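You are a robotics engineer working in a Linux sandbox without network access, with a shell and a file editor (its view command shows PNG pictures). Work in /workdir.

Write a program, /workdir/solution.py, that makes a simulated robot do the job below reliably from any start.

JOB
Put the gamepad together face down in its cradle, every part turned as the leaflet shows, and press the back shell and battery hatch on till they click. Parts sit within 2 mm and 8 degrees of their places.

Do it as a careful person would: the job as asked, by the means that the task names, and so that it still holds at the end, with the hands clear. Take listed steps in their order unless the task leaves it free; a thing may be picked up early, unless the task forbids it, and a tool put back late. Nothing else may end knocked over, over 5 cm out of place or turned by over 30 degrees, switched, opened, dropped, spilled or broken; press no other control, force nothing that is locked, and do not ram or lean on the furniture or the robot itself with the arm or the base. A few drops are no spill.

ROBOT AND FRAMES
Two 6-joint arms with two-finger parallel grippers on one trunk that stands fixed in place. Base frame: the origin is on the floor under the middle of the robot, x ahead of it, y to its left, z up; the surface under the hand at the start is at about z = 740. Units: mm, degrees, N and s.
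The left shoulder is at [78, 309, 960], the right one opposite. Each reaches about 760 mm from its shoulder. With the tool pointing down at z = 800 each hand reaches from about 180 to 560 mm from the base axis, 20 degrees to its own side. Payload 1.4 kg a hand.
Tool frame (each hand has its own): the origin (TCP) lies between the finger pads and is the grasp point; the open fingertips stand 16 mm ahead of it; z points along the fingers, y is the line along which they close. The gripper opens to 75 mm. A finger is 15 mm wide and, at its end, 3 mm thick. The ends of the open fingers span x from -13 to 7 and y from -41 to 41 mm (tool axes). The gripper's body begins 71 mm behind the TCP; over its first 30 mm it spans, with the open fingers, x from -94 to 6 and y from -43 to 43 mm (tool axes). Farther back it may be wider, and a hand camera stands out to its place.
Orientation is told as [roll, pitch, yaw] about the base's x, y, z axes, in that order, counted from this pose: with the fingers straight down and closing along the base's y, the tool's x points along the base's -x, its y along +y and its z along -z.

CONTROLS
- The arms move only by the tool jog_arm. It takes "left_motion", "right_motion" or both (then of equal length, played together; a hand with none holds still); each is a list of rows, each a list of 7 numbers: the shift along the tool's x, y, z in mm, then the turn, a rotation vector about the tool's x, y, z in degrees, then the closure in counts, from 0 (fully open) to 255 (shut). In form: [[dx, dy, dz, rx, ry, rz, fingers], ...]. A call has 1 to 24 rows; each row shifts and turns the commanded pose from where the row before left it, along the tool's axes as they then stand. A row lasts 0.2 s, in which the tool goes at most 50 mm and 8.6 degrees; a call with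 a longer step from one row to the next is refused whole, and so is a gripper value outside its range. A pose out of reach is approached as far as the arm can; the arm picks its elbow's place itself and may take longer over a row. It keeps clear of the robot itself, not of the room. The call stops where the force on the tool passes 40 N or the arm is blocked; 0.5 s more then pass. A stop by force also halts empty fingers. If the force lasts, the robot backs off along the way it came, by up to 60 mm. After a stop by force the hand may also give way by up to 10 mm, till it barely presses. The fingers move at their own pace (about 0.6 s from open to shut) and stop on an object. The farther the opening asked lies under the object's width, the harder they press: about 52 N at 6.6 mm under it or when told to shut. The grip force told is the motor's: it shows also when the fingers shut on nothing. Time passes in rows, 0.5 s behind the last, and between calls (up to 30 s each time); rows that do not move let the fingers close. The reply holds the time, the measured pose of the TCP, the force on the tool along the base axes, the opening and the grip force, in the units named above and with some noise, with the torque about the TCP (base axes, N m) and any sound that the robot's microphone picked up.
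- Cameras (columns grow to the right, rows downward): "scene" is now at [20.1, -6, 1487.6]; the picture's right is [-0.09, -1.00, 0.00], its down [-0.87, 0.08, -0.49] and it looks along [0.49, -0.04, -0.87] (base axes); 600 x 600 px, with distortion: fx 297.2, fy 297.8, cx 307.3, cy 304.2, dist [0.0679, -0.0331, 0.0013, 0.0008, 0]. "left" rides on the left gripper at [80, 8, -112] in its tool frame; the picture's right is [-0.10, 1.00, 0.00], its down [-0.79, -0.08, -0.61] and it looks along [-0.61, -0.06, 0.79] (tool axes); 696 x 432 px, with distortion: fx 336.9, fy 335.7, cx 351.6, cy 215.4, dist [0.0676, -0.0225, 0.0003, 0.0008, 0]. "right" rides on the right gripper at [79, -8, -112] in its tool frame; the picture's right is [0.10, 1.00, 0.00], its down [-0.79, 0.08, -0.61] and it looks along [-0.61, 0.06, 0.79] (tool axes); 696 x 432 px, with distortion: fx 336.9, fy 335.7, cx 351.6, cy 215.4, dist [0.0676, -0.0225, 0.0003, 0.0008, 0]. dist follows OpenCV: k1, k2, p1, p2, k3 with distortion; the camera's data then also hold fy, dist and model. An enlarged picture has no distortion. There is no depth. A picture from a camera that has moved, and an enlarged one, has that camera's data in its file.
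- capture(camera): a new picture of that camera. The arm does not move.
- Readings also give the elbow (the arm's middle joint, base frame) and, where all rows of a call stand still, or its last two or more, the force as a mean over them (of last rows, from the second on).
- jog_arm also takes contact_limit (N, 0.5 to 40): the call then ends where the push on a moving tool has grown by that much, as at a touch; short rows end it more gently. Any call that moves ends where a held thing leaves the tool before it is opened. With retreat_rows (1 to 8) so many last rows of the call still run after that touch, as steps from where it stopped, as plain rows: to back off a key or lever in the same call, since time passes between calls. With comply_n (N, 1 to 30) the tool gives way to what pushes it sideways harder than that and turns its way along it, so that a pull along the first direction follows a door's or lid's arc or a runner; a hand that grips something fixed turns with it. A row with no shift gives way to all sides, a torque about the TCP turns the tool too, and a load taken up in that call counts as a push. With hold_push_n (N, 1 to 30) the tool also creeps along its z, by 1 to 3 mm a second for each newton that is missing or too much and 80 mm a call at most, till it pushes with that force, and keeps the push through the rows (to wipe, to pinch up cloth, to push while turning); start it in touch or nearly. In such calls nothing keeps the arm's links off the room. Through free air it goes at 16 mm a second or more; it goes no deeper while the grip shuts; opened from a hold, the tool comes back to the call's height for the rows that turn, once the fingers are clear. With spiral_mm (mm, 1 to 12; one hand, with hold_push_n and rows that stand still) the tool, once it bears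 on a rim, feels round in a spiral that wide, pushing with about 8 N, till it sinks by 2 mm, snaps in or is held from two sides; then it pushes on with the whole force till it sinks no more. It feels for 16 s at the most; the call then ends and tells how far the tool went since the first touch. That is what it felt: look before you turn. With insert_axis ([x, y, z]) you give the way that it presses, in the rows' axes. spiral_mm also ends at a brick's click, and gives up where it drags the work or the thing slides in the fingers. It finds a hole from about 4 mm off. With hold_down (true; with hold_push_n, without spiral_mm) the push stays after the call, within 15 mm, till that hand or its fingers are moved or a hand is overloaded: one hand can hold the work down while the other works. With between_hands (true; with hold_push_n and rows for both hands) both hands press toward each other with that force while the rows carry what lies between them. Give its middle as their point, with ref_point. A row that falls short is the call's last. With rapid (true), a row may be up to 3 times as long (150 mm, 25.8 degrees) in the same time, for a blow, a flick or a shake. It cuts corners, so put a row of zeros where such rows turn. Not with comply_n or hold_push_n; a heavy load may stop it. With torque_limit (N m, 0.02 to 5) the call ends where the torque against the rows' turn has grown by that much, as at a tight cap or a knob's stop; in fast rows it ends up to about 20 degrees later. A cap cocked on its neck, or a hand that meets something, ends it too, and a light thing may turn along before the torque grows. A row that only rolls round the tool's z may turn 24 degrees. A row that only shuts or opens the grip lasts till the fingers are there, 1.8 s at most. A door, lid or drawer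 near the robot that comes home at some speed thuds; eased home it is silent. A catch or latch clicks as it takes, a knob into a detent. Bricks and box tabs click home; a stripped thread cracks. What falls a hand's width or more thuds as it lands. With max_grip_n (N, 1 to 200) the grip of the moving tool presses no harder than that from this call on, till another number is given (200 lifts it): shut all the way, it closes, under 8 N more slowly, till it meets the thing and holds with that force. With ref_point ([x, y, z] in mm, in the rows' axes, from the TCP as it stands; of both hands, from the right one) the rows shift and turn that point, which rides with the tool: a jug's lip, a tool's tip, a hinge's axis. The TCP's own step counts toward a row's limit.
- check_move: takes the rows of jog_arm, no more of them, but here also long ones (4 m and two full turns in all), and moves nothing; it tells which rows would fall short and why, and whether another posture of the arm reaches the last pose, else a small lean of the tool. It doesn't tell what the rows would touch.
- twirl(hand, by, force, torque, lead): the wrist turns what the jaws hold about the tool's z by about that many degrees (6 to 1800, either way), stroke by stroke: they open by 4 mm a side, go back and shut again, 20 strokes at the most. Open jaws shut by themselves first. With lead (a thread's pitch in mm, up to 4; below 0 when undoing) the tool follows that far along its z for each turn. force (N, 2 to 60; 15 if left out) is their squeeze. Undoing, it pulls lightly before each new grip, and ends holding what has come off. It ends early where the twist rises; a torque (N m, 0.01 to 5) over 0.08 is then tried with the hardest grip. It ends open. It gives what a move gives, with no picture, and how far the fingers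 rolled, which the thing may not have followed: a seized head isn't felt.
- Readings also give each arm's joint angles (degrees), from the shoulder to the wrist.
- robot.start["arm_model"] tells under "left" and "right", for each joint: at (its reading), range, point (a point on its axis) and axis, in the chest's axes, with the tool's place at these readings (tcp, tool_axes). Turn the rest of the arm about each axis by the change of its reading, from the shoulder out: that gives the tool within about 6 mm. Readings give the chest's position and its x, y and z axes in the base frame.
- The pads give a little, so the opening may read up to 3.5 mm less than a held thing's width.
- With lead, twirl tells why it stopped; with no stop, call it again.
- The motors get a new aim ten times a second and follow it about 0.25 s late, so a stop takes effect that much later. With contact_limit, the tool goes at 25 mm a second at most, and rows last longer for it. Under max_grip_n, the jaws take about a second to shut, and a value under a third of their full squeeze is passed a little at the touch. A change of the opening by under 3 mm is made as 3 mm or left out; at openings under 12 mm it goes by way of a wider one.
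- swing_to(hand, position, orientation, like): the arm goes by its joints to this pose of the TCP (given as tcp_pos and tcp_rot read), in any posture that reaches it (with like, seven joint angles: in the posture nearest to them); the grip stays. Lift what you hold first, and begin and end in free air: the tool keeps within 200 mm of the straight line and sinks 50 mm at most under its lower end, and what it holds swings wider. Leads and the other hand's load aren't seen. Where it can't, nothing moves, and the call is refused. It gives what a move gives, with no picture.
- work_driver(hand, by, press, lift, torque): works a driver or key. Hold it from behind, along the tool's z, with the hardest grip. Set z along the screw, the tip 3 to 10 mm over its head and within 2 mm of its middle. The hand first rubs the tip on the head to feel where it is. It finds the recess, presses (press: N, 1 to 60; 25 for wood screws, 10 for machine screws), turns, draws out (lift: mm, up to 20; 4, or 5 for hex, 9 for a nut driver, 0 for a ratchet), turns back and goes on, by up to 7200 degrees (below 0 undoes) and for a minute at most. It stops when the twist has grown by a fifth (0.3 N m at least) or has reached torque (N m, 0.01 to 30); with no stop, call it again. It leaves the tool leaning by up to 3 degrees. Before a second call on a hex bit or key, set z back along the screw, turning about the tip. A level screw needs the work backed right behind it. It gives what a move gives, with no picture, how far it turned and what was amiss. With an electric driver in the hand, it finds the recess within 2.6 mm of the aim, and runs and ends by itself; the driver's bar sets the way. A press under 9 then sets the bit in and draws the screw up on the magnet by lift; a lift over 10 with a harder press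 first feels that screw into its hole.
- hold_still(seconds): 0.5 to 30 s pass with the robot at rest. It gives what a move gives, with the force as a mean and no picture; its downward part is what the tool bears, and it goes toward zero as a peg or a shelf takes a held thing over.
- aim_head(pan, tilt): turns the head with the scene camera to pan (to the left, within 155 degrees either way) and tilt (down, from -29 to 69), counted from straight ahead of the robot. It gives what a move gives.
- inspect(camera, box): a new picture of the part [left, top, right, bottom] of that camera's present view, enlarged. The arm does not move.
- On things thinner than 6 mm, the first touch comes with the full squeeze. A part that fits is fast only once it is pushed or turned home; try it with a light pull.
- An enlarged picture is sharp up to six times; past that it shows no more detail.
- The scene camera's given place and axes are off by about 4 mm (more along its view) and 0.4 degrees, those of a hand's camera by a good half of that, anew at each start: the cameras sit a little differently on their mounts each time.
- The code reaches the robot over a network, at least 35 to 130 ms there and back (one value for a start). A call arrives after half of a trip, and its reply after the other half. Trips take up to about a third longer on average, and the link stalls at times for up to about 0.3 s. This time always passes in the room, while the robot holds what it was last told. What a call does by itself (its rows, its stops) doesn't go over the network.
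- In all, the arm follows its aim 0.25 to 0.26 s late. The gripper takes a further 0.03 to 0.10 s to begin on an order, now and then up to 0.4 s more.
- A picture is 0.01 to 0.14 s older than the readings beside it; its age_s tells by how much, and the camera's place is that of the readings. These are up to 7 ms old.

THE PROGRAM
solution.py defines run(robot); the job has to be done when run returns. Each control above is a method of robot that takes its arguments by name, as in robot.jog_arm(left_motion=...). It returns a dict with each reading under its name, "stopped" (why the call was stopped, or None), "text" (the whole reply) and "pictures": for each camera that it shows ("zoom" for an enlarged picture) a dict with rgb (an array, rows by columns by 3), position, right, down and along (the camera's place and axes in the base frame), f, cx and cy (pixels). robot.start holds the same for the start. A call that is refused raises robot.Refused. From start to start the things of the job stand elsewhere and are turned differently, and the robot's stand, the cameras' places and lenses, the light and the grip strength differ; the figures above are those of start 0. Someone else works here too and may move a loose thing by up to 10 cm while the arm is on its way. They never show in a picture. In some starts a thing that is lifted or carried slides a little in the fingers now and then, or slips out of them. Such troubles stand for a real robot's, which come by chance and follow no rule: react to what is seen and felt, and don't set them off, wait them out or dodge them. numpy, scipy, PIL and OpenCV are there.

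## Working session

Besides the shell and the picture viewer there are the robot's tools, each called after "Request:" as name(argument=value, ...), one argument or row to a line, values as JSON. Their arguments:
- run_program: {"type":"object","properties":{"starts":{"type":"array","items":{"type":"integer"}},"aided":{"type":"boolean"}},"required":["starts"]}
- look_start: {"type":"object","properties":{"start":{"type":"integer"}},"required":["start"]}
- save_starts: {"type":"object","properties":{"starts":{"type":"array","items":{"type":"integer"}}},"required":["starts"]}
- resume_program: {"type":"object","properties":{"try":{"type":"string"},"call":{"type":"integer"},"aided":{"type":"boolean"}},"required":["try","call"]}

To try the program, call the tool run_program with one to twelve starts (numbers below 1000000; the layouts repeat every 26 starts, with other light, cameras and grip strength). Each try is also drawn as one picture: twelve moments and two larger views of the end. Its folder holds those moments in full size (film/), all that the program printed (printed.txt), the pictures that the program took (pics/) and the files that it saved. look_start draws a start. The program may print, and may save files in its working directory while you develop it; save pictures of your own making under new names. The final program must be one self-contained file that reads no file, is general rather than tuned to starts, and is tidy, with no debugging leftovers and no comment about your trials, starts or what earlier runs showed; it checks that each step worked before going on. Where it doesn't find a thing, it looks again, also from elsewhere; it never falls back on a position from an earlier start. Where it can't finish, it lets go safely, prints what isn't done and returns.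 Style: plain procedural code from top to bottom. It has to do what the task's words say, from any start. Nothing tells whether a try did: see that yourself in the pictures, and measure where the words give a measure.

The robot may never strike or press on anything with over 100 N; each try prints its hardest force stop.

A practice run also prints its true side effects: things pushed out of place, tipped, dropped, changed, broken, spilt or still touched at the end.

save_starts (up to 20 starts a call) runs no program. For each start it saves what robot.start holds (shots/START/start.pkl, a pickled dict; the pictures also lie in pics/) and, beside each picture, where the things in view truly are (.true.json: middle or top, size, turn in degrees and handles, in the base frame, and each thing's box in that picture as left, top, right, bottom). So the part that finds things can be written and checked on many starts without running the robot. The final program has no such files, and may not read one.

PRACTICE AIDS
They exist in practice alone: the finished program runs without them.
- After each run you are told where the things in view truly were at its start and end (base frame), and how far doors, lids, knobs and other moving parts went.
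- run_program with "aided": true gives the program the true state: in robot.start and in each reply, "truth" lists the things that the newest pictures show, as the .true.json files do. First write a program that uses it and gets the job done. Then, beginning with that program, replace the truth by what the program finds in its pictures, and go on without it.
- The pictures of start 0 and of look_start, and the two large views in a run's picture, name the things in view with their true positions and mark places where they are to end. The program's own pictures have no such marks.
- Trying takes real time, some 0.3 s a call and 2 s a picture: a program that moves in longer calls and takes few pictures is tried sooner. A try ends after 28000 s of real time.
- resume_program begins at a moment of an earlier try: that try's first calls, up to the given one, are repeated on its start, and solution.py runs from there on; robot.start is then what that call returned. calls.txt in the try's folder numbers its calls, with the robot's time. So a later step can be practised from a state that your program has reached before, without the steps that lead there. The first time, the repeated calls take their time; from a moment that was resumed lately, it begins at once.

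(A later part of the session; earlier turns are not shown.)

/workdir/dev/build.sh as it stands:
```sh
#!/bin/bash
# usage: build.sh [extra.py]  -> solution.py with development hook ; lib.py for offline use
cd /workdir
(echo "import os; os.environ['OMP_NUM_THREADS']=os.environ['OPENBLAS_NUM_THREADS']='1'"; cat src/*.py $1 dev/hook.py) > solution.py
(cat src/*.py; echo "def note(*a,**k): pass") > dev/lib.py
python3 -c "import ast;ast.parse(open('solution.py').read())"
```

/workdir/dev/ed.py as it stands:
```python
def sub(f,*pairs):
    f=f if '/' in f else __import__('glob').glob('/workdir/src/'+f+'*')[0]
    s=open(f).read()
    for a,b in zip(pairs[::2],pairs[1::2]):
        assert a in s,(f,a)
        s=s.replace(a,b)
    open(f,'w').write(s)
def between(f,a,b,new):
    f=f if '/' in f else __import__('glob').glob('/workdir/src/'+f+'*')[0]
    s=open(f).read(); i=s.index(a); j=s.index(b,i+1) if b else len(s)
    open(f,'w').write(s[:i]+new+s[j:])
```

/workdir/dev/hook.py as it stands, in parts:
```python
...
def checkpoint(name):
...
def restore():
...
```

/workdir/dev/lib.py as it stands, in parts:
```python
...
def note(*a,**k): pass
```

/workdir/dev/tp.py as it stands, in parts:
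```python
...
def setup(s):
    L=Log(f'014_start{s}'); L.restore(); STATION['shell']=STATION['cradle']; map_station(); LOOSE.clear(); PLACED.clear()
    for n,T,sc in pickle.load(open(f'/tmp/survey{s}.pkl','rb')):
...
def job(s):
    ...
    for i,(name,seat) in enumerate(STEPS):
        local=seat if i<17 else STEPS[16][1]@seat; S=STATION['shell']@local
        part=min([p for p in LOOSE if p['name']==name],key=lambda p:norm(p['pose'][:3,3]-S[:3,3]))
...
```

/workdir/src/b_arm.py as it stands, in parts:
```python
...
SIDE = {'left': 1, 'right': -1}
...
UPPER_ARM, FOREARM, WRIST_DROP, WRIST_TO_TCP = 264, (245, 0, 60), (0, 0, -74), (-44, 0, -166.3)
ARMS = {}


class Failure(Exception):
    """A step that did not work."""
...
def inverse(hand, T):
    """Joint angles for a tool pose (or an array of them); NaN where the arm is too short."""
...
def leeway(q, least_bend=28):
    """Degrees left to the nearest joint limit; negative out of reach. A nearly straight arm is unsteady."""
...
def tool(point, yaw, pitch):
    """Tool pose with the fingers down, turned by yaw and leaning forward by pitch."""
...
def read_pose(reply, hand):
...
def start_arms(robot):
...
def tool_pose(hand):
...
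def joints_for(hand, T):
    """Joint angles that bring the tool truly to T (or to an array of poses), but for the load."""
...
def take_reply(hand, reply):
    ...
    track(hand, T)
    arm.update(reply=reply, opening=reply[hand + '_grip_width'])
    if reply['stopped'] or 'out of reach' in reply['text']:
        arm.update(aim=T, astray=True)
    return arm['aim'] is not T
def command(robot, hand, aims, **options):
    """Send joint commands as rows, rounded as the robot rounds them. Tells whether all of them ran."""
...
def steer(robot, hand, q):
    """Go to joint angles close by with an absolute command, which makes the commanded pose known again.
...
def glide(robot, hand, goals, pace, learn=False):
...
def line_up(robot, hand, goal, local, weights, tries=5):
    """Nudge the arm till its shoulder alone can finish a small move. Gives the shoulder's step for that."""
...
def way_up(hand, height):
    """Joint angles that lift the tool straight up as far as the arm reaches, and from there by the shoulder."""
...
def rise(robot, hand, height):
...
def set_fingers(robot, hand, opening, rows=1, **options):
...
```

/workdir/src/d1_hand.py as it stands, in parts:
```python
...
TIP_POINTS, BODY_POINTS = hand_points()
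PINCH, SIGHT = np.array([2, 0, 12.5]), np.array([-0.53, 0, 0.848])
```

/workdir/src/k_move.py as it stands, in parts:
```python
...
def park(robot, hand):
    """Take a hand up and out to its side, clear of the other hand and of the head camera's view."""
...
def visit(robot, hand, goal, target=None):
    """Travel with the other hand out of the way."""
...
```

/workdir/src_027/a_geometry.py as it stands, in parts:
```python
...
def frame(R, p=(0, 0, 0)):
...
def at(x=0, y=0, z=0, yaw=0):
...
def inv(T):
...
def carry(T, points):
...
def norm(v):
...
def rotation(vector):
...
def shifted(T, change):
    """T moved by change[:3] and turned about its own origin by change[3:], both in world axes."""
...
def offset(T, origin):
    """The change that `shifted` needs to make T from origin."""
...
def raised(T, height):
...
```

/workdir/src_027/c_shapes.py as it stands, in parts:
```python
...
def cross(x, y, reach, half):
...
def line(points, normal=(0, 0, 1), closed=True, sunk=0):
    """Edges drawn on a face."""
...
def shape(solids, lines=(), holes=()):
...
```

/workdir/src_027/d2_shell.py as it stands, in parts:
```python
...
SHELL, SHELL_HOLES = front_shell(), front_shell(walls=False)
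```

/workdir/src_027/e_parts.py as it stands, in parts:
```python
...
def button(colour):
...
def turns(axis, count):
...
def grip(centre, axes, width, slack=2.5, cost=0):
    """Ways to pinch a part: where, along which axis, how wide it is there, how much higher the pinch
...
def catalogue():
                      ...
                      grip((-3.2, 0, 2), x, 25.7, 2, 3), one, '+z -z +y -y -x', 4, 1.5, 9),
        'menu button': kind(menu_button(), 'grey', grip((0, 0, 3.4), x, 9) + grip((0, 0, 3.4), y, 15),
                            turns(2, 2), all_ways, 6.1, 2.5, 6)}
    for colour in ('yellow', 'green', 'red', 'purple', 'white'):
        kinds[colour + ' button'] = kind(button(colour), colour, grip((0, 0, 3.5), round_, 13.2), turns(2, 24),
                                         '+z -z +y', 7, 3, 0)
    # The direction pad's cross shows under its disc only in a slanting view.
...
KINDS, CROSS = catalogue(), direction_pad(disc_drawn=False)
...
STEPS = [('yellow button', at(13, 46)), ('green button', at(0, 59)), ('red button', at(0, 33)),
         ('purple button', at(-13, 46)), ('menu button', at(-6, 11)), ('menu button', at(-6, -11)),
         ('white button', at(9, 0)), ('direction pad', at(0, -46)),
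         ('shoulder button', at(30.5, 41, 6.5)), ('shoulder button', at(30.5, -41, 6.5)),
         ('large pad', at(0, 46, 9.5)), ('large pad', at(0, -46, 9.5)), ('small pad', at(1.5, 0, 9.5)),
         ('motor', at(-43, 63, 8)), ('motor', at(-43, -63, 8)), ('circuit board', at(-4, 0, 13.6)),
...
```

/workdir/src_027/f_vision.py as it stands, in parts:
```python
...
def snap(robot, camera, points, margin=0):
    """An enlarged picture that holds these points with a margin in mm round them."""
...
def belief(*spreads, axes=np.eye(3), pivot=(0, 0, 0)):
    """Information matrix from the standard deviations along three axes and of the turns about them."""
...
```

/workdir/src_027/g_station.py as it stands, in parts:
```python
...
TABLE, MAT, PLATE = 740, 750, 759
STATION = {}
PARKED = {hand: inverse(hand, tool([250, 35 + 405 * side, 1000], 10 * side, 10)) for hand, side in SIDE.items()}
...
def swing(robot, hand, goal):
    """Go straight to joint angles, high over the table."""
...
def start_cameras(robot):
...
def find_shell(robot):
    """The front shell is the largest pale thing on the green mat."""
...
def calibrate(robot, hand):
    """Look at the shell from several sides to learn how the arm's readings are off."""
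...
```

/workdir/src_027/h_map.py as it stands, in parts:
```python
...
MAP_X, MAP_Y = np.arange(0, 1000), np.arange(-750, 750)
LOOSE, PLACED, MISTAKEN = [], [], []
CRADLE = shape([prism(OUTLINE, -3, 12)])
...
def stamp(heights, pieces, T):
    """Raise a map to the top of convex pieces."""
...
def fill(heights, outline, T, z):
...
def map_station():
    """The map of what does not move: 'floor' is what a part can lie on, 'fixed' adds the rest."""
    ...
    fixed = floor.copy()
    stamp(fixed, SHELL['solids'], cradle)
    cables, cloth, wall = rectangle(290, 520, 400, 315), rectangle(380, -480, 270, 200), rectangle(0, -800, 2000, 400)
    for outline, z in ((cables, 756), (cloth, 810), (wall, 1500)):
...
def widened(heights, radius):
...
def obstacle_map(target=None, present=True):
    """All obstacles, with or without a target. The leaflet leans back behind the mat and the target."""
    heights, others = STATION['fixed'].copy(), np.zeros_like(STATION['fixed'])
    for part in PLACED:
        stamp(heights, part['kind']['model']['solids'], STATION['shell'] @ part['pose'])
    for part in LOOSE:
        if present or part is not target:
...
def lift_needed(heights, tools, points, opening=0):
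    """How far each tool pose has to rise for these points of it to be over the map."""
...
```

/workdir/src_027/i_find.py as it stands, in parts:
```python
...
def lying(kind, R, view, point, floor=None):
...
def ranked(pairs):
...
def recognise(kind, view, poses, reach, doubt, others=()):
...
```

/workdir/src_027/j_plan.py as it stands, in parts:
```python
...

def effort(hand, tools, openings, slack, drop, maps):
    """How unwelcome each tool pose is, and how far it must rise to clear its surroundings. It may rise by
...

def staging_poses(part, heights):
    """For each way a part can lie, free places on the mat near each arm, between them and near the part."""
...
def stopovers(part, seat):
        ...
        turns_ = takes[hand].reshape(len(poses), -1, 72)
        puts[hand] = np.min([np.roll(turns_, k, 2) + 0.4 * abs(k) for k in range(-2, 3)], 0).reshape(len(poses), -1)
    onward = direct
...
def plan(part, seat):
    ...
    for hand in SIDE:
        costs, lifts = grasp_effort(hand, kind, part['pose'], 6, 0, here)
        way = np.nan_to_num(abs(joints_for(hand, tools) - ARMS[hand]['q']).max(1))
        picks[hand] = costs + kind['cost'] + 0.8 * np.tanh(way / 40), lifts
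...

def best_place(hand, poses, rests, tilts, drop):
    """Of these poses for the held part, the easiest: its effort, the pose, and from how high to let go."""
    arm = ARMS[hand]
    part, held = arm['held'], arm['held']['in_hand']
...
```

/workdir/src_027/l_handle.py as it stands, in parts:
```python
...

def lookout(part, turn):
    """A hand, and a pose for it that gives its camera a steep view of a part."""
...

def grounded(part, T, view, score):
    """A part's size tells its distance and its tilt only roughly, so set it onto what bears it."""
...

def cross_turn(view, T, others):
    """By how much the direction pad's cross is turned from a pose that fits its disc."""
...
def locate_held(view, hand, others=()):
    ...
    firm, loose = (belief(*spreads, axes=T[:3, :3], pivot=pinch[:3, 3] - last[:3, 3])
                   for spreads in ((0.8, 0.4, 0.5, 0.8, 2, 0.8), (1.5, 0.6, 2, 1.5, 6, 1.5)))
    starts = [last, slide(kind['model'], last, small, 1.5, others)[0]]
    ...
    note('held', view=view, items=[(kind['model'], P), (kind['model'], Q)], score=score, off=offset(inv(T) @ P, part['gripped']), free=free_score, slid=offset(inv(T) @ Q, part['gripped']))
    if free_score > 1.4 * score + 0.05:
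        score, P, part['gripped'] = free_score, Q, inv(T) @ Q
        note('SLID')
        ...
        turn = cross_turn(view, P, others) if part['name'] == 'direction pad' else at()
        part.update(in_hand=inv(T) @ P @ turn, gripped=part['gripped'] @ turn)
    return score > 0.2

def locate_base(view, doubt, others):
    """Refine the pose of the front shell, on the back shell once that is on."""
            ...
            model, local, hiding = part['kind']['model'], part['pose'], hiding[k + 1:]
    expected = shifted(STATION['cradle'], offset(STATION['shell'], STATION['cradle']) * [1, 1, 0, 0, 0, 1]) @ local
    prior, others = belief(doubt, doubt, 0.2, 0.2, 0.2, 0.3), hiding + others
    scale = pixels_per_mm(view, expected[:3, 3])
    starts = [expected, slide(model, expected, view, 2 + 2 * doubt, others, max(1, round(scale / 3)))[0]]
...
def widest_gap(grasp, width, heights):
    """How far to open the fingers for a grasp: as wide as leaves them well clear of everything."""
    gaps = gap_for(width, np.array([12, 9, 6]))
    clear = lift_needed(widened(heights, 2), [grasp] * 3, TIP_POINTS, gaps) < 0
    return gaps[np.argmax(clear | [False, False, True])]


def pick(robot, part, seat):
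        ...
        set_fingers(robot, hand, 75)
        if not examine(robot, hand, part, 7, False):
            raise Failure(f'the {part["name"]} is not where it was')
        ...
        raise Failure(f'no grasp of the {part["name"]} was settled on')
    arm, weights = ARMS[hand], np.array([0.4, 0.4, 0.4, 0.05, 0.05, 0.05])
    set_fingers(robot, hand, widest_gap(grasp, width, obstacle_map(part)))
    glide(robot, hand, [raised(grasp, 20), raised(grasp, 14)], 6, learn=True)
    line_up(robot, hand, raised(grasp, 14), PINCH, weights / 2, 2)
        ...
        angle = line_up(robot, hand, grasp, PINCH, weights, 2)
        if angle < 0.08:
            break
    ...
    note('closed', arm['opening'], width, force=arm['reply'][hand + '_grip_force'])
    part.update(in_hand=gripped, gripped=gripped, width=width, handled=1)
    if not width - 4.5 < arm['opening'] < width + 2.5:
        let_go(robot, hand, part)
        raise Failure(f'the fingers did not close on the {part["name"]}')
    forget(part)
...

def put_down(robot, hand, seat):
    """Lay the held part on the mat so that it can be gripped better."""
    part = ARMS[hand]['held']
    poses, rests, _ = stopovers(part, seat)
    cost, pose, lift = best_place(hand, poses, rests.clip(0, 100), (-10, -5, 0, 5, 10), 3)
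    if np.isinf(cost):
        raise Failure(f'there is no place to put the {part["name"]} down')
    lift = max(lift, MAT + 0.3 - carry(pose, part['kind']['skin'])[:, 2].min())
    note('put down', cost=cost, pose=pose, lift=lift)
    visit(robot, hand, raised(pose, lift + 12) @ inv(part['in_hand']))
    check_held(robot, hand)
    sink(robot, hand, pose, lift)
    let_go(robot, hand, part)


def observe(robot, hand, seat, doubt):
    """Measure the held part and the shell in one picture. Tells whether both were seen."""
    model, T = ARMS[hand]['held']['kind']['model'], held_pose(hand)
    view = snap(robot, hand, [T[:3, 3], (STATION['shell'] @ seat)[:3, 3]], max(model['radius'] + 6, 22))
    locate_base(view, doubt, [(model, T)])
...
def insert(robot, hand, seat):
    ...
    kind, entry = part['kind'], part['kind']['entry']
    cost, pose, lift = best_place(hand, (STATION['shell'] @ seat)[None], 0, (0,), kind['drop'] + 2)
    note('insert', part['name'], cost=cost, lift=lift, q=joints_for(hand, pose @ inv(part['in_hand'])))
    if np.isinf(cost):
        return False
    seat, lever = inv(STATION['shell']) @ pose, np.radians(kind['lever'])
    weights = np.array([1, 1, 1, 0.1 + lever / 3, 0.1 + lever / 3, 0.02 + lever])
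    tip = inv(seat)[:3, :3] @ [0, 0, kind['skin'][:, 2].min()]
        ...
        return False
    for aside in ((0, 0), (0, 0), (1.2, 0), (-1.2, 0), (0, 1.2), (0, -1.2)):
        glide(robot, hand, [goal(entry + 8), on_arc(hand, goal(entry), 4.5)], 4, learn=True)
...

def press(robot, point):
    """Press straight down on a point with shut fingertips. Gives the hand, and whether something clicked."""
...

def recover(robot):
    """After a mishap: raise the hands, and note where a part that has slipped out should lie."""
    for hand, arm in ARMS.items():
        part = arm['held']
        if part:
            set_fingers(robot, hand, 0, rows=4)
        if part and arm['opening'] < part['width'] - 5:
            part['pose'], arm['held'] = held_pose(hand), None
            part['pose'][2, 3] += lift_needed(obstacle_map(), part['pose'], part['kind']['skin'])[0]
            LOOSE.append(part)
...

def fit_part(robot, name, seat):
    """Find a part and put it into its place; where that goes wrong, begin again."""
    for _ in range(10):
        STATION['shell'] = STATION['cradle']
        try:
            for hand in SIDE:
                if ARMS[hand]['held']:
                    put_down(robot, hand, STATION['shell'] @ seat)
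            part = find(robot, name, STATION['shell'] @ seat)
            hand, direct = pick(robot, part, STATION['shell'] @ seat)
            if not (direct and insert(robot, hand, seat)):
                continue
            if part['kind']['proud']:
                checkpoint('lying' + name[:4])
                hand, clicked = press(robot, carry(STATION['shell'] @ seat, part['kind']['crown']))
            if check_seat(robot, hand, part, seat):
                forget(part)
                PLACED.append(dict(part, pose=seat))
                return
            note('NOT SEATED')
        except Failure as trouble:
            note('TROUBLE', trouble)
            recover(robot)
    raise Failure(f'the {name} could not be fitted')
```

```bash
cd /workdir/dev; export PYTHONPATH=/workdir/dev; cat > /tmp/e2.py <<'E'
from ed import *
sub('b_arm',"    arm.update(reply=reply, opening=reply[hand + '_grip_width'])\n",
"    arm.update(reply=reply, opening=reply[hand + '_grip_width'])\n    SOUNDS.extend(line for line in reply['text'].splitlines() if line.startswith('heard'))\n",
"ARMS = {}\n","ARMS, SOUNDS = {}, []\n")
sub('e_parts',"grip((0, 0, 3.4), x, 9) + grip((0, 0, 3.4), y, 15),\n","grip((0, 0, 3.4), x, 9) + grip((0, 0, 3.4), y, 15) +\n                            grip((0, 0, 0.35), z, 12.9, 1.5, 2), ",
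"turns(2, 2), all_ways, 6.1, 2.5, 6)}","turns(2, 2), all_ways, 6.1, 2.5, 6)}",
"""kind(button(colour), colour, grip((0, 0, 3.5), round_, 13.2), turns(2, 24),
                                         '+z -z +y', 7, 3, 0)""",
"""kind(button(colour), colour, grip((0, 0, 3.5), round_, 13.2) + grip((0, 0, 0), z, 14, 1, 3),
                                         turns(2, 24), '+z -z +y', 7, 3, 0)""")
sub('e_parts',"2),                             turns(2, 2), all_ways","2), turns(2, 2), all_ways")
sub('h_map',"LOOSE, PLACED, MISTAKEN = [], [], []","LOOSE, PLACED, MISTAKEN, TRIED = [], [], [], []",
"""    stamp(fixed, SHELL['solids'], cradle)
""","""    for hole in SHELL['holes']:
        fill(floor, hole, cradle, PLATE - 7)
""",
"""    for part in PLACED:
        stamp(heights, part['kind']['model']['solids'], STATION['shell'] @ part['pose'])
""","""    stamp(heights, SHELL['solids'], STATION['shell'])
    for part in PLACED:
        stamp(heights, part['kind']['model']['solids'], STATION['shell'] @ part['pose'])
""")
between('j_plan','def effort(','def staging_poses','''def slant(tools):
    """The angle between the vertical and the camera's sight of the fingertips."""
    return np.degrees(np.arccos(np.clip(-tools[..., 2, :3] @ SIGHT, -1, 1)))


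def effort(hand, tools, openings, slack, drop, maps):
    """How unwelcome each tool pose is, and how far it must rise to clear its surroundings. It may rise by
    `slack` along the part, and by `drop` more if the part is let go that much early."""
    size, tools = tools.shape[:-2], tools.reshape(-1, 4, 4)
    openings, slack = (np.broadcast_to(values, size).ravel() for values in (openings, slack))
    costs, lifts = np.full(len(tools), np.inf), np.zeros(len(tools))
    k = np.nonzero(tools[:, 2, 2] < -0.55)[0]
    q = joints_for(hand, tools[k])
    room = np.minimum(leeway(q), leeway(joints_for(hand, raised(tools[k], HOVER + 4))))
    k, strain = k[room > 3], 5 * np.exp(-room[room > 3] / 10) + ((70 - q[room > 3, 2]).clip(0) / 20) ** 2
    lift = lift_needed(maps[2], tools[k], BODY_POINTS, openings[k]) + 3
    k, strain, lift = (values[lift < slack[k] + drop + 2] for values in (k, strain, lift))
    lift = np.maximum(lift_needed(maps[0], tools[k], TIP_POINTS, openings[k]) + 0.6, lift.clip(0))
    crowding = np.clip(lift_needed(maps[1], tools[k], TIP_POINTS, openings[k]) + 0.6 - lift, 0, 5)
    lean, excess = np.degrees(np.arccos(np.clip(-tools[k, 2, 2], -1, 1))), lift - slack[k] - drop
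    costs[k] = ((lean / 35) ** 2 + (slant(tools[k]) / 50) ** 2 + strain + 0.25 * crowding + 0.12 * lift +
                0.2 * (lift - slack[k]).clip(0) + np.where(excess > 2, np.inf, 3 * excess.clip(0)))
    lifts[k] = np.minimum(lift, slack[k] + drop + 0.7)
    for T in (T for other, T in TRIED if other == hand):
        costs += 4 * (norm(tools[:, :3, 3] - T[:3, 3]) < 20) * ((tools[:, :3, :3] * T[:3, :3]).sum((1, 2)) > 2.85)
    return costs.reshape(size), lifts.reshape(size)


def grasp_effort(hand, kind, poses, spare, drop, maps):
    """`effort` for each grasp of a part at a pose, or at each of several."""
    return effort(hand, poses[..., None, :, :] @ kind['grasps'], gap_for(kind['width'], spare), kind['slack'], drop, maps)


def held_effort(hand, poses, drop):
    """`effort` for the held part at each of these poses."""
    part = ARMS[hand]['held']
    tools = poses @ inv(part['in_hand'])
    return effort(hand, tools, gap_for(part['width'], 3.5), 0, drop, clearance_maps(obstacle_map()))


def poor_view(tools):
    return ((slant(tools) - 50).clip(0) / 5) ** 2


def seat_effort(hand, kind, seat, maps):
    """The effort of seating a part that is held with each grasp, turned whichever way is allowed."""
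    costs, lifts = grasp_effort(hand, kind, seat, 3.5, kind['drop'], maps)
    costs += poor_view(seat @ kind['grasps'])
    best = np.take_along_axis(kind['twins'], costs[kind['twins']].argmin(0)[None], 0)[0]
    return costs[best], lifts[best]


''')
sub('j_plan',"+ 0.4 * abs(k) for k","+ 1.5 * abs(k) for k",
"""        costs, lifts = grasp_effort(hand, kind, part['pose'], 6, 0, here)
""","""        roomy, tight = (grasp_effort(hand, kind, part['pose'], spare, 0, here) for spare in (6, 3.5))
        costs, lifts = np.where(roomy[0] < tight[0] + 4, roomy, (tight[0] + 4, tight[1]))
""")
between('j_plan','\n\ndef best_place(','','\n\n')

between('l_handle','def grounded(','def cross_turn','''def look_at(robot, part, turn):
    """Bring a hand's camera over a part. Gives that hand."""
    hand, T = lookout(part, turn)
    visit(robot, hand, T, part)
    if ARMS[hand]['opening'] < 70:
        set_fingers(robot, hand, 75)
    return hand


def grounded(part, T, view, score):
    """A part's size tells its distance and its tilt only roughly, so set it onto what bears it."""
    kind, point = part['kind'], T[:3, 3]
    ups = (kind['lies'][:, 2] @ kind['symmetries'][:, :3, :3]).reshape(-1, 3) @ T[:3, :3].T
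    tilt = np.degrees(np.cross(ups[ups[:, 2].argmax()], [0, 0, 1]))
    floors = -widened(-STATION['floor'], 5), widened(obstacle_map(part, False), 1), STATION['floor']
    if norm(tilt) < 10:
        flats = [lying(kind, rotation(tilt) @ T[:3, :3], view, point, floor) for floor in floors]
        fits = [judge(kind, P, view, belief(2, 2, 0.1, 0.2, 0.2, 10), surroundings(part), (8, 4, 2.5))
                for P in {round(P[2, 3]): P for P in flats}.values()]
        flat_score, flat = max(fits, key=lambda f: f[0] * (1 - 0.01 * abs(f[1][2, 3] - point[2])))
        note('  flat', scores=np.array([f[0] for f in fits]), free=score, tilt=tilt, dz=np.array([f[1][2, 3] - point[2] for f in fits]), chosen=flat[2, 3])
        if flat_score > 0.88 * score:
            return flat
    low, high = (lying(kind, T[:3, :3], view, point, floor) for floor in floors[:2])
    return sorted([low, T, high], key=lambda P: P[2, 3])[1]


def examine(robot, hand, part, doubt, any_way_up=True):
    """Find a loose part, up to `doubt` mm from where it is thought to be. Tells how clearly it was seen."""
    kind, point = part['kind'], part['pose'][:3, 3]
    view = snap(robot, hand, point, kind['model']['radius'] + doubt + 2)
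    poses = [part['pose']] + [lying(kind, R, view, point) for R in kind['lies'] if any_way_up]
    score, T = recognise(kind, view, poses, doubt, 3, surroundings(part))
    if score > 0.3:
        T = grounded(part, T, view, score)
    note('examine', part['name'], view=view, items=[(kind['model'], T)], score=score, off=offset(T, part['pose']), T=T, up=T[2, :3])
    if score > 0.3:
        part['pose'] = T
    return score


def find(robot, name, seat):
    """A loose part of this kind, seen from close by. A doubtful one is taken only if no better one turns up."""
    doubtful = []
    for attempt in range(7):
        parts = [part for part in LOOSE if part['name'] == name]
        if parts:
            part = min(parts, key=lambda p: norm(p['pose'][:3, 3] - seat[:3, 3]) - 1000 * ('width' in p))
            for turn in (0, 45):
                score = examine(robot, look_at(robot, part, turn), part, 14)
                if score > (0.3 if 'width' in part else 0.45):
                    return part
                if score > 0.3:
                    doubtful.append((score, dict(part)))
            give_up_on(part)
        if attempt > 2 and doubtful:
            LOOSE.append(ranked(doubtful)[0][1])
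            return LOOSE[-1]
        survey(robot, [name] if attempt % 3 else {step for step, _ in STEPS[len(PLACED):]}, attempt % 3 == 2)
    raise Failure(f'no {name} was found')


''')
sub('l_handle','''def lookout(''','''def give_up_on(part):
    MISTAKEN.append((part['name'], part['pose'][:3, 3]))
    forget(part)


def lookout(''',
"((0.8, 0.4, 0.5, 0.8, 2, 0.8), (1.5,","((1.3, 0.5, 1.3, 0.8, 2, 0.8), (1.5,",
"    if free_score > 1.4 * score + 0.05:\n","    if free_score > 1.4 * score + 0.05 and score < 0.7 * part['clarity']:\n",
"part.update(in_hand=inv(T) @ P @ turn, gripped=part['gripped'] @ turn)","part.update(in_hand=inv(T) @ P @ turn, gripped=part['gripped'] @ turn, clarity=score)",
"""    expected = shifted(STATION['cradle'], offset(STATION['shell'], STATION['cradle']) * [1, 1, 0, 0, 0, 1]) @ local
    prior, others = belief(doubt, doubt, 0.2, 0.2, 0.2, 0.3), hiding + others
""","""    expected, prior, others = level_shell() @ local, belief(1.5, 1.5, 1.2, 0.5, 0.5, 0.3), hiding + others
""",
"def locate_base(view, doubt, others):",'''def level_shell():
    """The front shell where it was last seen. It has some play in its cradle, but stays flat."""
    return shifted(STATION['cradle'], offset(STATION['shell'], STATION['cradle']) * [1, 1, 0, 0, 0, 1])


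def locate_base(view, doubt, others):''',
"""    gaps = gap_for(width, np.array([12, 9, 6]))
    clear = lift_needed(widened(heights, 2), [grasp] * 3, TIP_POINTS, gaps) < 0
    return gaps[np.argmax(clear | [False, False, True])]
""","""    for spare, margin in ((12, 2), (9, 2), (6, 0)):
        if lift_needed(widened(heights, margin), grasp, TIP_POINTS, gap_for(width, spare))[0] < 0:
            return gap_for(width, spare)
    return gap_for(width, 4.5)
""",
"        if not examine(robot, hand, part, 7, False):","        if examine(robot, hand, part, 5, False) < 0.2:",
"""    arm, weights = ARMS[hand], np.array([0.4, 0.4, 0.4, 0.05, 0.05, 0.05])
""","""    arm, weights = ARMS[hand], np.array([0.4, 0.4, 0.4, 0.05, 0.05, 0.05])
    TRIED.append((hand, grasp))
""",
"        if angle < 0.08:","        if angle < 0.15:",
"""    part.update(in_hand=gripped, gripped=gripped, width=width, handled=1)
    if not width - 4.5 < arm['opening'] < width + 2.5:
        let_go(robot, hand, part)
""","""    part.update(in_hand=gripped, gripped=gripped, width=width, clarity=1)
    if not width - 4.5 < arm['opening'] < width + 2.5:
        part['misses'] = part.get('misses', 0) + (arm['opening'] < 3)
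        let_go(robot, hand, part)
        if part['misses'] > 1:
            give_up_on(part)
""")
between('l_handle','def put_down(','def observe','''def put_down(robot, hand, seat):
    """Lay the held part on the mat so that it can be gripped better."""
    part, tilts = ARMS[hand]['held'], np.array([-10, -5, 0, 5, 10])
    poses, rests, _ = stopovers(part, seat)
    poses = poses[:, None, None] @ part['kind']['symmetries'][:, None] @ frame(rotation(np.outer(tilts, part['in_hand'][1, :3])))
    costs, lifts = held_effort(hand, poses, 12)
    costs += rests.clip(0, 100)[:, None, None] + 0.3 * abs(tilts) + 0.2 * lifts
    k = np.unravel_index(costs.argmin(), costs.shape)
    if np.isinf(costs[k]):
        raise Failure(f'there is no place to put the {part["name"]} down')
    pose, lift = poses[k], max(lifts[k], MAT + 0.3 - carry(poses[k], part['kind']['skin'])[:, 2].min())
    note('put down', cost=costs[k], pose=pose, lift=lift, tilt=tilts[k[2]])
    visit(robot, hand, raised(pose, lift + 12) @ inv(part['in_hand']))
    check_held(robot, hand)
    sink(robot, hand, pose, lift)
    let_go(robot, hand, part)


''')
sub('l_handle',"""    cost, pose, lift = best_place(hand, (STATION['shell'] @ seat)[None], 0, (0,), kind['drop'] + 2)
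    note('insert', part['name'], cost=cost, lift=lift, q=joints_for(hand, pose @ inv(part['in_hand'])))
    if np.isinf(cost):
        return False
    seat, lever = inv(STATION['shell']) @ pose, np.radians(kind['lever'])
""","""    seats = seat @ kind['symmetries']
    tools = STATION['shell'] @ seats @ inv(part['in_hand'])
    costs, lifts = held_effort(hand, STATION['shell'] @ seats, kind['drop'] + 2)
    k = (costs + poor_view(tools)).argmin()
    note('insert', part['name'], cost=costs[k], lift=lifts[k], q=joints_for(hand, tools[k]), slant=slant(tools[k]))
    if np.isinf(costs[k]):
        return False
    TRIED.append((hand, tools[k]))
    seat, lift, lever = seats[k], lifts[k], np.radians(kind['lever'])
    ahead = np.r_[tools[k, :2, :3] @ SIGHT] / norm(tools[k, :2, :3] @ SIGHT)
""",
"for aside in ((0, 0), (0, 0), (1.2, 0), (-1.2, 0), (0, 1.2), (0, -1.2)):","for aside in np.array([(0, 0), (0, 0), (1.2, 0), (-1.2, 0), (0, 1), (0, -1)]) @ [ahead, ahead[::-1] * [-1, 1]]:")
sub('l_handle',"np.r_[tools[k, :2, :3] @ SIGHT] /","tools[k, :2, :3] @ SIGHT /")
between('l_handle','def press(','def recover','''def is_seated(robot, hand, part, seat):
    """Check a part from where the hand is. A doubt is settled from two other sides, which have to agree."""
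    def from_side(turn):
        return check_seat(robot, look_at(robot, dict(part, pose=STATION['shell'] @ seat), turn), part, seat)

    return check_seat(robot, hand, part, seat) or all(from_side(turn) for turn in (-40, 40))


def press(robot, point):
    """Press straight down on a point with shut fingertips till something snaps in. Tells whether it did."""
    leaning = np.array([tool(point, yaw, pitch) for yaw in range(-180, 180, 15) for pitch in range(-30, 35, 5)])
    tools, maps = leaning @ at(-1.5, 0, -16), clearance_maps(obstacle_map())
    efforts = {hand: effort(hand, tools, 0, 3, 0, maps) for hand in SIDE}
    hand = min(SIDE, key=lambda hand: efforts[hand][0].min())
    arm, k = ARMS[hand], efforts[hand][0].argmin()
    if np.isinf(efforts[hand][0][k]):
        return False
    T = raised(tools[k], efforts[hand][1][k])
    note('press', hand, cost=efforts[hand][0][k], lift=efforts[hand][1][k], q=joints_for(hand, T), lean=np.degrees(np.arcsin(T[2, :2])))
    visit(robot, hand, raised(T, 25))
    set_fingers(robot, hand, 0, max_grip_n=15)
    glide(robot, hand, [raised(T, 10)], 5)
    line_up(robot, hand, raised(T, 10), PINCH, np.array([0.4, 0.4, 0.4, 0.05, 0.05, 0.05]), 2)
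    glide(robot, hand, [raised(T, -1)], 3)
    checkpoint('touch')
    for force in (20, 25, 30):
        if not snapped():
            down = -read_pose(arm['reply'], hand)[2, :3]
            command(robot, hand, [inverse(hand, arm['aim'])] * 20, hold_push_n=force, insert_axis=down.tolist())
            note('pushed', force, tool=tool_pose(hand))
            arm['astray'] = True
    if not steer(robot, hand, way_up(hand, HOVER)[-1]):
        rise(robot, hand, 110)
    note('risen', tool=tool_pose(hand))
    set_fingers(robot, hand, 75)
    return snapped()


def snapped():
    """Whether the last that was heard of a catch in this step was its snapping in."""
    return next(('snap' in sound for sound in SOUNDS[::-1] if 'snap' in sound or 'pop' in sound), False)


''')
sub('l_handle',"""        part = arm['held']
        if part:
            set_fingers(robot, hand, 0, rows=4)
""","""        part = arm['held']
        if arm['astray']:
            steer(robot, hand, arm['motors'])
        if part:
            set_fingers(robot, hand, 0, rows=4)
""")
between('l_handle','def fit_part(','','''def fit_part(robot, name, seat):
    """Find a part and put it into its place; where that goes wrong, begin again."""
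    crown = KINDS[name]['crown']
    del TRIED[:], SOUNDS[:]
    for _ in range(14):
        STATION['shell'] = level_shell()
        try:
            for hand in SIDE:
                if ARMS[hand]['held']:
                    put_down(robot, hand, STATION['shell'] @ seat)
            part = find(robot, name, STATION['shell'] @ seat)
            hand, direct = pick(robot, part, STATION['shell'] @ seat)
            done = direct and insert(robot, hand, seat)
            if done and crown:
                checkpoint('lying' + name[:4])
                done = press(robot, carry(STATION['shell'] @ seat, crown))
            elif done:
                done = is_seated(robot, hand, part, seat)
                note('SEATED' if done else 'NOT SEATED')
        except Failure as trouble:
            note('TROUBLE', trouble)
            recover(robot)
            done = crown and snapped() and not any(arm['held'] for arm in ARMS.values())
        if done:
            forget(part)
            PLACED.append(dict(part, pose=seat))
            return
    raise Failure(f'the {name} could not be fitted')


''')
E
python3 /tmp/e2.py; cat > r1.py <<'E'
def run(robot):
    try:
        if not restore():
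            start_arms(robot); start_cameras(robot)
            for hand in SIDE: swing(robot, hand, PARKED[hand])
            note('shell', find_shell(robot), STATION['cradle'])
            for hand in SIDE:
                calibrate(robot, hand)
                swing(robot, hand, PARKED[hand])
            survey(robot, KINDS)
        for name, seat in STEPS[len(PLACED):]:
            checkpoint(str(len(PLACED)))
            note('STEP', name)
            fit_part(robot, name, seat)
    except Failure as why:
        note('FAILED', why); print('FAILED', why)
    for hand in SIDE: park(robot, hand)
    note('final', view=snap(robot, 'scene', STATION['cradle'][:3, 3], 90))
E
./build.sh dev/r1.py; ls /tmp/survey*; sed -i 's/local=seat if i<17 else STEPS\[16\]\[1\]@seat/local=seat/' tp.py; time python3 tp.py 0,2,3,4,5,6,7,8,9,10,11,12
```

```text
/tmp/survey0.pkl
/tmp/survey10.pkl
/tmp/survey11.pkl
/tmp/survey12.pkl
/tmp/survey2.pkl
/tmp/survey3.pkl
/tmp/survey4.pkl
/tmp/survey5.pkl
/tmp/survey6.pkl
/tmp/survey7.pkl
/tmp/survey8.pkl
/tmp/survey9.pklTraceback (most recent call last):
  File "/workdir/dev/tp.py", line 1, in <module>
    from off import *
  File "/workdir/dev/off.py", line 2, in <module>
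    import lib, pickle, glob, json, sys, time
  File "/workdir/dev/lib.py", line 10, in <module>
    import cv2
ModuleNotFoundError: No module named 'cv2'

real	0m0.108s
user	0m0.093s
sys	0m0.011s
```

```bash
cd /workdir/dev; echo $PYTHONPATH; time python3 tp.py 0,2,3,4,5,6,7,8,9,10,11,12
```

```text
0 3s: purpl l 8.6(4.7) p25 l2.5 w13; menu  FAIL; shoul FAIL; shoul FAIL; large l 9.0(2.8) p-25 l0.0 w40; small FAIL; circu FAIL
2 2s: back  r 7.9(4.1) p1 l0.0 w55; cell FAIL; hatch FAIL
3 3s: shoul FAIL; shoul FAIL; large l 7.9(2.7) p-24 l0.0 w40; small FAIL; circu FAIL; cell FAIL; cell r 7.8(5.2) p-30 l3.0 w50
4 3s: menu  l 8.4(2.6) p-25 l1.5 w9; menu  FAIL; white FAIL; direc FAIL; shoul FAIL; shoul FAIL; large l 7.2(4.2) p-20 l0.0 w40; large FAIL; small FAIL; circu r 9.3(7.7) p-20 l2.6 w24; cell FAIL
5 2s: white FAIL; motor FAIL
6 2s: shoul l 7.1(5.3) p-15 l0.0 w12; circu r 9.5(7.8) p-20 l2.6 w24; cell FAIL; cell FAIL
7 3s: green FAIL; purpl FAIL; menu  FAIL; direc l 7.2(2.5) p-25 l1.4 w31; shoul FAIL; shoul FAIL; large l 9.7(2.6) p-25 l0.0 w40; small FAIL; circu FAIL; cell r 9.6(7.2) p-38 l3.0 w50
8 2s: red b FAIL; motor FAIL
9 2s: menu  FAIL; white l 8.4(3.4) p-25 l1.4 w13; direc l 8.3(4.3) p-25 l1.4 w31; shoul FAIL; shoul FAIL; small FAIL; motor FAIL; motor FAIL; circu FAIL; back  FAIL; hatch FAIL
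10 3s: yello FAIL; menu  FAIL; white l 7.1(2.1) p-20 l1.1 w13; direc FAIL; shoul FAIL; shoul FAIL; large l 8.1(5.9) p-20 l0.0 w40; large FAIL; small FAIL; motor FAIL; circu FAIL; back  FAIL; cell FAIL; cell FAIL; hatch FAIL
11 3s: menu  FAIL; shoul FAIL; shoul FAIL; large l 8.4(2.6) p-24 l0.0 w40; small FAIL; motor FAIL; circu FAIL; cell r 7.0(2.9) p-10 l1.5 w14; cell FAIL; hatch FAIL
12 2s: menu  FAIL; cell FAIL; cell FAIL
real	0m19.022s
user	0m32.086s
sys	0m1.370s
```

```bash
cd /workdir/dev; sed -i "s/L.restore(); STATION\['shell'\]=STATION\['cradle'\]/L.restore(); STATION['cradle'][2,3]=PLATE; [a.update(correction=USUAL_CORRECTION) for a in ARMS.values()]; STATION['shell']=STATION['cradle']/" tp.py ts.py; time python3 tp.py 0,2,3,4,5,6,7,8,9,10,11,12
```

```text
0 7s: purpl l 8.6(3.3) p-25 l2.5 w13; menu  l* 18.0(6.5) p-45 l0.0 w15; shoul l* 16.6(3.8) p-30 l0.0 w26; shoul l* 14.4(4.5) p-30 l0.0 w12; large l 8.9(2.8) p-25 l0.0 w40; small l* 20.5(5.1) p-25 l0.0 w42; circu r 12.7(8.8) p-25 l2.7 w24
2 4s: back  r 7.8(4.2) p1 l0.0 w55; cell r* 9.8(1.3) p1 l0.0 w14; hatch r 11.6(7.7) p-26 l0.0 w60
3 7s: shoul l 15.2(7.3) p-25 l5.0 w26; shoul l* 15.6(5.2) p-36 l0.0 w12; large l 7.8(2.7) p-24 l0.0 w40; small l* 20.7(4.9) p-25 l0.0 w42; circu r 13.1(9.2) p-25 l2.7 w24; cell r* 11.2(1.9) p-5 l0.0 w14; cell r 7.8(5.2) p-30 l3.0 w50
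4 10s: menu  l 8.5(2.6) p-25 l2.5 w9; menu  l* 13.3(4.7) p-30 l0.0 w9; white r* 15.9(4.6) p-40 l0.0 w13; direc l* 12.0(2.3) p-20 l0.0 w31; shoul l* 18.9(6.0) p-44 l0.1 w26; shoul l* 9.4(1.8) p-10 l0.0 w12; large l 7.1(4.2) p-20 l0.0 w40; large l* 20.6(3.5) p-35 l0.0 w40; small l* 19.4(4.7) p-30 l0.0 w42; circu r 9.3(7.6) p-20 l2.6 w24; cell r* 13.3(4.0) p-16 l0.0 w14
5 6s: white l* 14.2(2.1) p38 l0.7 w13; motor r* 27.9(2.6) p-18 l0.0 w16
6 5s: shoul l 7.1(5.3) p-15 l0.0 w12; circu r 9.5(7.8) p-20 l2.6 w24; cell r* 10.2(1.2) p1 l0.0 w14; cell r* 9.8(1.2) p9 l0.0 w14
7 9s: green l* 18.1(1.3) p25 l0.0 w13; purpl l* 15.7(4.5) p-40 l0.0 w13; menu  l* 20.8(9.8) p-45 l0.0 w9; direc l 7.3(2.5) p-25 l2.4 w31; shoul l 11.1(5.6) p-25 l4.2 w12; shoul l* 13.6(5.3) p31 l0.1 w12; large l 9.7(2.6) p-25 l0.0 w40; small l* 19.1(4.3) p-26 l0.0 w42; circu r 12.3(8.5) p-25 l2.7 w24; cell r 9.5(7.1) p-38 l3.0 w50
8 6s: red b l* 30.2(3.8) p25 l2.9 w13; shoul l 8.4(5.3) p10 l5.0 w26; motor r* 24.6(9.0) p-39 l0.0 w26
9 12s: menu  l 12.8(4.4) p-30 l2.5 w9; white l 8.3(3.4) p-25 l2.4 w13; direc l 8.3(4.3) p-25 l2.4 w31; shoul l 10.8(5.5) p-20 l5.0 w26; shoul r* 13.0(4.2) p-20 l0.0 w26; small l* 16.7(4.6) p-20 l0.0 w42; motor r* 30.7(7.3) p-50 l0.0 w18; motor r* 9.6(1.4) p8 l0.0 w18; circu l 11.3(9.6) p-20 l1.6 w24; back  r* 20.5(3.8) p-26 l1.3 w37; hatch r* 9.6(2.5) p5 l0.0 w60
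10 10s: yello l* 16.8(4.5) p-40 l0.0 w13; menu  l 15.2(6.7) p-30 l2.5 w15; white l 7.1(2.1) p-20 l2.1 w13; direc l 13.4(4.7) p-31 l2.5 w31; shoul l 10.7(3.1) p-21 l5.0 w26; shoul l* 13.1(2.1) p9 l0.0 w26; large l 8.0(5.8) p-20 l0.0 w40; large l 10.9(4.1) p-26 l0.0 w40; small l* 26.7(4.8) p-41 l0.0 w42; motor r* 11.6(2.6) p10 l0.0 w18; circu r* 29.6(13.0) p-45 l2.7 w24; back  r* 23.2(5.8) p-31 l1.5 w55; cell r* 16.5(2.8) p-3 l0.0 w14; cell r* 13.4(1.9) p16 l0.0 w14; hatch r 11.1(3.8) p-25 l0.0 w60
11 8s: menu  l 14.8(6.3) p-30 l2.5 w9; shoul l 14.7(5.4) p-30 l3.5 w12; shoul l* 11.3(2.5) p-15 l0.0 w26; large l 8.4(2.6) p-24 l0.0 w40; small l* 20.7(5.1) p-26 l0.0 w42; motor r* 11.0(2.7) p3 l0.0 w18; circu r 13.0(9.1) p-26 l2.7 w24; cell r 7.0(2.9) p-10 l1.5 w14; cell r* 10.1(1.2) p10 l0.0 w14; hatch r* 17.0(6.2) p-38 l0.0 w60
12 4s: menu  l* 15.1(5.5) p-40 l0.0 w15; cell r* 10.9(2.6) p6 l0.0 w14; cell r* 9.5(1.3) p5 l0.0 w14
real	0m46.823s
user	1m28.510s
sys	0m1.693s
```

```bash
cd /workdir/dev; cat > tp2.py <<'E'
from tp import *
def job(a):
    s,order=a
    setup(s); out=[]; N=[]; lib.note=lambda *w,**k:N.append(k)
    steps=STEPS[:10]+[STEPS[i] for i in order]
    for i,(name,seat) in enumerate(steps):
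        S=STATION['shell']@seat
        part=min([p for p in LOOSE if p['name']==name],key=lambda p:norm(p['pose'][:3,3]-S[:3,3]))
        if i>=10:
            hand,T,w,d=plan(part,S); k=N[-1]
            there=clearance_maps(obstacle_map(part,False)); e={h:seat_effort(h,part['kind'],S,there) for h in SIDE}; h=min(SIDE,key=lambda h:e[h][0].min()); j=e[h][0].argmin()
            out.append(f"{name[:5]} {hand[0]}{' ' if d else '*'}{k['cost']:4.1f} seat {e[h][0][j]:.1f} l{e[h][1][j]:.1f}")
        LOOSE[:]=[p for p in LOOSE if p is not part]; PLACED.append(dict(part,pose=seat))
    return f'{s}: '+'; '.join(out)
if __name__=='__main__':
    from multiprocessing import Pool
    for r in Pool(2).map(job,[(s,o) for s in (0,2,4,6,9,10) for o in ((10,11,12),(12,10,11),(11,12,10))]): print(r)
E
python3 tp2.py
```

```text
multiprocessing.pool.RemoteTraceback: 
"""
Traceback (most recent call last):
  File "/workdir/dev/tp2.py", line 10, in job
    hand,T,w,d=plan(part,S); k=N[-1]
               ~~~~^^^^^^^^
  File "/workdir/dev/lib.py", line 1462, in plan
    raise Failure(f'no grasp reaches the {part["name"]}')
lib.Failure: no grasp reaches the large pad
"""

The above exception was the direct cause of the following exception:

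Traceback (most recent call last):
  File "/workdir/dev/tp2.py", line 17, in <module>
    for r in Pool(2).map(job,[(s,o) for s in (0,2,4,6,9,10) for o in ((10,11,12),(12,10,11),(11,12,10))]): print(r)
             ~~~~~~~~~~~^^^^^^^^^^^^^^^^^^^^^^^^^^^^^^^^^^^^^^^^^^^^^^^^^^^^^^^^^^^^^^^^^^^^^^^^^^^^^^^^^
lib.Failure: no grasp reaches the large pad
```

```bash
cd /workdir/dev; cat > tp3.py <<'E'
from tp import *
def job(a):
    setup(0); LOOSE.clear(); STATION['cradle']=STATION['shell']=at(473+a[0],-30+a[1],PLATE); map_station(); out=[]
    for i,(name,seat) in enumerate(STEPS):
        S=STATION['shell']@seat; kind=KINDS[name]
        there=clearance_maps(obstacle_map()); e={h:seat_effort(h,kind,S,there) for h in SIDE}; h=min(SIDE,key=lambda h:(e[h][0]+kind['cost']).min()); j=(e[h][0]+kind['cost']).argmin()
        out.append(f"{h[0]}{e[h][0][j]+kind['cost'][j]:4.1f}/{e[h][1][j]:.0f}")
        PLACED.append(dict(name=name,kind=kind,pose=seat))
    return f'{str(a):12}'+' '.join(out)
if __name__=='__main__':
    from multiprocessing import Pool
    print(' '*12+' '.join(f'{n[:7]:7}' for n,_ in STEPS))
    for r in Pool(2).map(job,[(x,y) for x in (-100,0,50) for y in (-100,-50,0,50,150)]): print(r)
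E
python3 tp3.py
```

```text
            yellow  green b red but purple  menu bu menu bu white b directi shoulde shoulde large p large p small p motor   motor   circuit back sh cell    cell    hatch  
(-100, -100)r 1.4/1 r 1.4/4 r 0.6/1 r 2.1/4 r 0.6/1 r 0.5/1 r 1.8/1 r 1.9/2 r 1.5/1 r 0.4/0 r 0.7/0 r 0.6/0 r 0.4/0 r 1.7/0 r 1.7/0 r 0.8/1 r 0.5/0 r 1.8/5 r 2.0/5 r 0.5/0
(-100, -50) r 1.4/1 r 1.5/4 r 0.7/1 r 2.1/4 r 0.6/1 r 0.6/1 r 1.9/1 r 1.8/2 r 1.6/1 r 0.5/0 r 0.8/0 r 0.6/0 r 0.5/0 r 1.8/0 r 1.7/0 r 0.8/1 r 0.6/0 r 1.9/5 r 2.1/5 r 0.6/0
(-100, 0)   r 1.5/1 l 1.5/4 l 0.6/1 r 2.1/4 r 0.7/1 r 0.6/1 r 1.9/1 r 1.8/2 l 1.8/2 r 0.6/0 l 0.8/0 r 0.6/0 r 0.6/0 l 1.8/0 r 1.7/0 r 0.9/1 r 0.7/0 r 2.0/5 r 2.2/5 r 0.7/0
(-100, 50)  l 1.5/1 l 1.4/4 l 0.6/1 l 2.1/4 l 0.7/1 l 0.7/1 l 1.9/1 l 1.8/2 l 1.5/2 r 0.7/0 l 0.7/0 r 0.7/0 l 0.6/0 l 1.7/0 r 1.8/0 l 0.9/1 l 0.7/0 l 2.1/5 l 2.2/5 l 0.7/0
(-100, 150) l 1.4/1 l 1.3/4 l 0.5/1 l 2.0/4 l 0.6/1 l 0.6/1 l 1.8/1 l 1.8/2 l 1.3/1 l 0.6/0 l 0.7/0 l 0.6/0 l 0.4/0 l 1.7/0 l 1.7/0 l 0.8/1 l 0.5/0 l 1.8/5 l 2.0/5 l 0.5/0
(0, -100)   r 1.9/1 r 1.8/2 r 1.0/1 r 2.5/5 r 0.8/1 r 0.7/1 r 2.2/1 r 1.8/2 r 2.3/0 r 0.8/0 r 1.1/0 r 0.7/0 r 0.7/0 r 2.1/1 r 1.9/0 r 1.0/1 r 0.8/0 r 2.2/5 r 2.4/5 r 0.8/0
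(0, -50)    r 2.8/2 r 2.1/2 r 1.3/1 r 2.4/4 r 1.0/1 r 0.9/1 r 2.4/1 r 1.8/2 r 3.1/0 r 1.1/0 r 1.4/0 r 0.8/0 r 1.0/0 r 2.3/1 r 1.9/0 r 1.3/2 r 1.0/0 r 2.7/5 r 2.7/5 r 1.0/0
(0, 0)      l 2.4/2 l 1.9/2 r 1.8/2 l 2.7/5 r 1.5/2 r 1.3/2 r 2.7/2 r 1.8/2 l 4.5/3 r 1.5/0 l 1.6/0 r 0.9/0 r 1.6/0 l 2.2/1 r 2.0/0 r 2.0/2 r 1.2/0 r 3.3/6 r 3.1/5 r 1.3/0
(0, 50)     l 2.1/1 l 1.8/2 l 1.3/1 l 2.3/4 l 1.4/2 l 1.7/2 l 2.9/2 r 1.9/2 l 2.8/3 r 2.8/0 l 1.2/0 r 1.2/0 l 1.7/0 l 2.0/0 r 2.1/1 l 2.1/2 l 1.3/0 l 3.5/6 l 3.1/6 l 1.4/0
(0, 150)    l 1.6/1 l 1.6/4 l 0.7/1 l 2.2/4 l 0.7/1 l 0.8/1 l 2.2/1 l 1.8/2 l 1.8/2 l 1.5/0 l 0.9/0 l 0.9/0 l 0.7/0 l 1.9/0 l 2.1/1 l 1.0/1 l 0.8/0 l 2.3/5 l 2.5/5 l 0.9/0
(50, -100)  r 3.2/2 r 2.4/2 r 1.6/2 r 2.9/6 r 1.5/2 r 1.4/2 r 2.7/2 r 1.8/2 r 2.5/2 r 1.0/0 r 1.9/0 r 1.0/0 r 1.3/1 r 2.4/1 r 2.1/1 r 1.9/2 r 1.1/0 r 3.0/5 r 3.0/5 r 1.1/0
(50, -50)   r 4.4/2 r 3.9/5 r 2.1/2 r 3.3/5 r 1.9/2 r 1.9/2 r 3.2/2 r 1.9/2 r 3.5/2 r 1.4/0 r 2.6/0 r 1.2/0 r 1.9/1 r 3.0/2 r 2.1/1 r 2.6/3 r 1.7/0 r 3.8/6 r 3.3/6 r 1.7/0
(50, 0)     l 5.1/2 l 2.8/2 r 4.0/2 l 4.4/5 r 2.8/2 r 3.1/2 r 4.2/2 r 1.9/2 l 5.0/5 r 2.4/0 l 3.5/0 r 1.7/0 r 2.9/1 l 2.7/2 r 2.3/1 r 3.3/0 r 2.7/0 r 5.5/6 r 4.2/6 r 2.8/0
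(50, 50)    l 3.0/2 l 2.2/2 l 2.7/2 l 3.4/5 l 2.4/2 l 4.0/3 l 4.8/2 r 2.9/2 l 3.5/5 r 4.3/0 l 2.0/0 r 2.7/0 l 3.3/1 l 2.4/1 r 2.7/2 l 3.4/0 l 3.2/0 l 6.5/6 l 4.5/6 l 3.2/0
(50, 150)   l 2.2/2 l 1.8/2 l 1.3/1 l 2.6/5 l 1.5/2 l 1.7/2 l 2.8/2 l 1.9/2 l 2.3/3 l 2.0/0 l 1.3/0 l 1.7/0 l 1.4/1 l 2.1/1 l 2.6/1 l 2.0/2 l 1.2/0 l 3.2/5 l 3.1/6 l 1.2/0
```

```bash
cd /workdir/dev; grep -h "examine motor" ../runs/027_start{0,3,4,6,7,9}/notes.txt | cut -c1-60 | head -0; for s in 3 6 7 9; do echo $s $(grep "examine motor\|^c[0-9]* STEP motor" ../runs/027_start$s/notes.txt | grep -o "#[0-9]* score=[0-9.]*" | head -12 | tr '\n' ' '); done; python3 mm.py 3 0.6 027.9:204,205,236r 027.6:$(grep "examine motor" ../runs/027_start6/notes.txt | grep -o "#[0-9]*" | tr -d '#' | head -3 | tr '\n' ',' | sed 's/,$//')
```

```text
3
6 #188 score=0.64 #189 score=0.70 #197 score=0.68 #198 score=0.61
7 #203 score=0.62 #204 score=0.68 #212 score=0.66 #213 score=0.64
9 #204 score=0.42 #205 score=0.38 #207 score=0.43 #208 score=0.36 #210 score=0.43 #211 score=0.35 #212 score=0.40 #214 score=0.42 #215 score=0.37 #217 score=0.43 #218 score=0.40 #220 score=0.38
```

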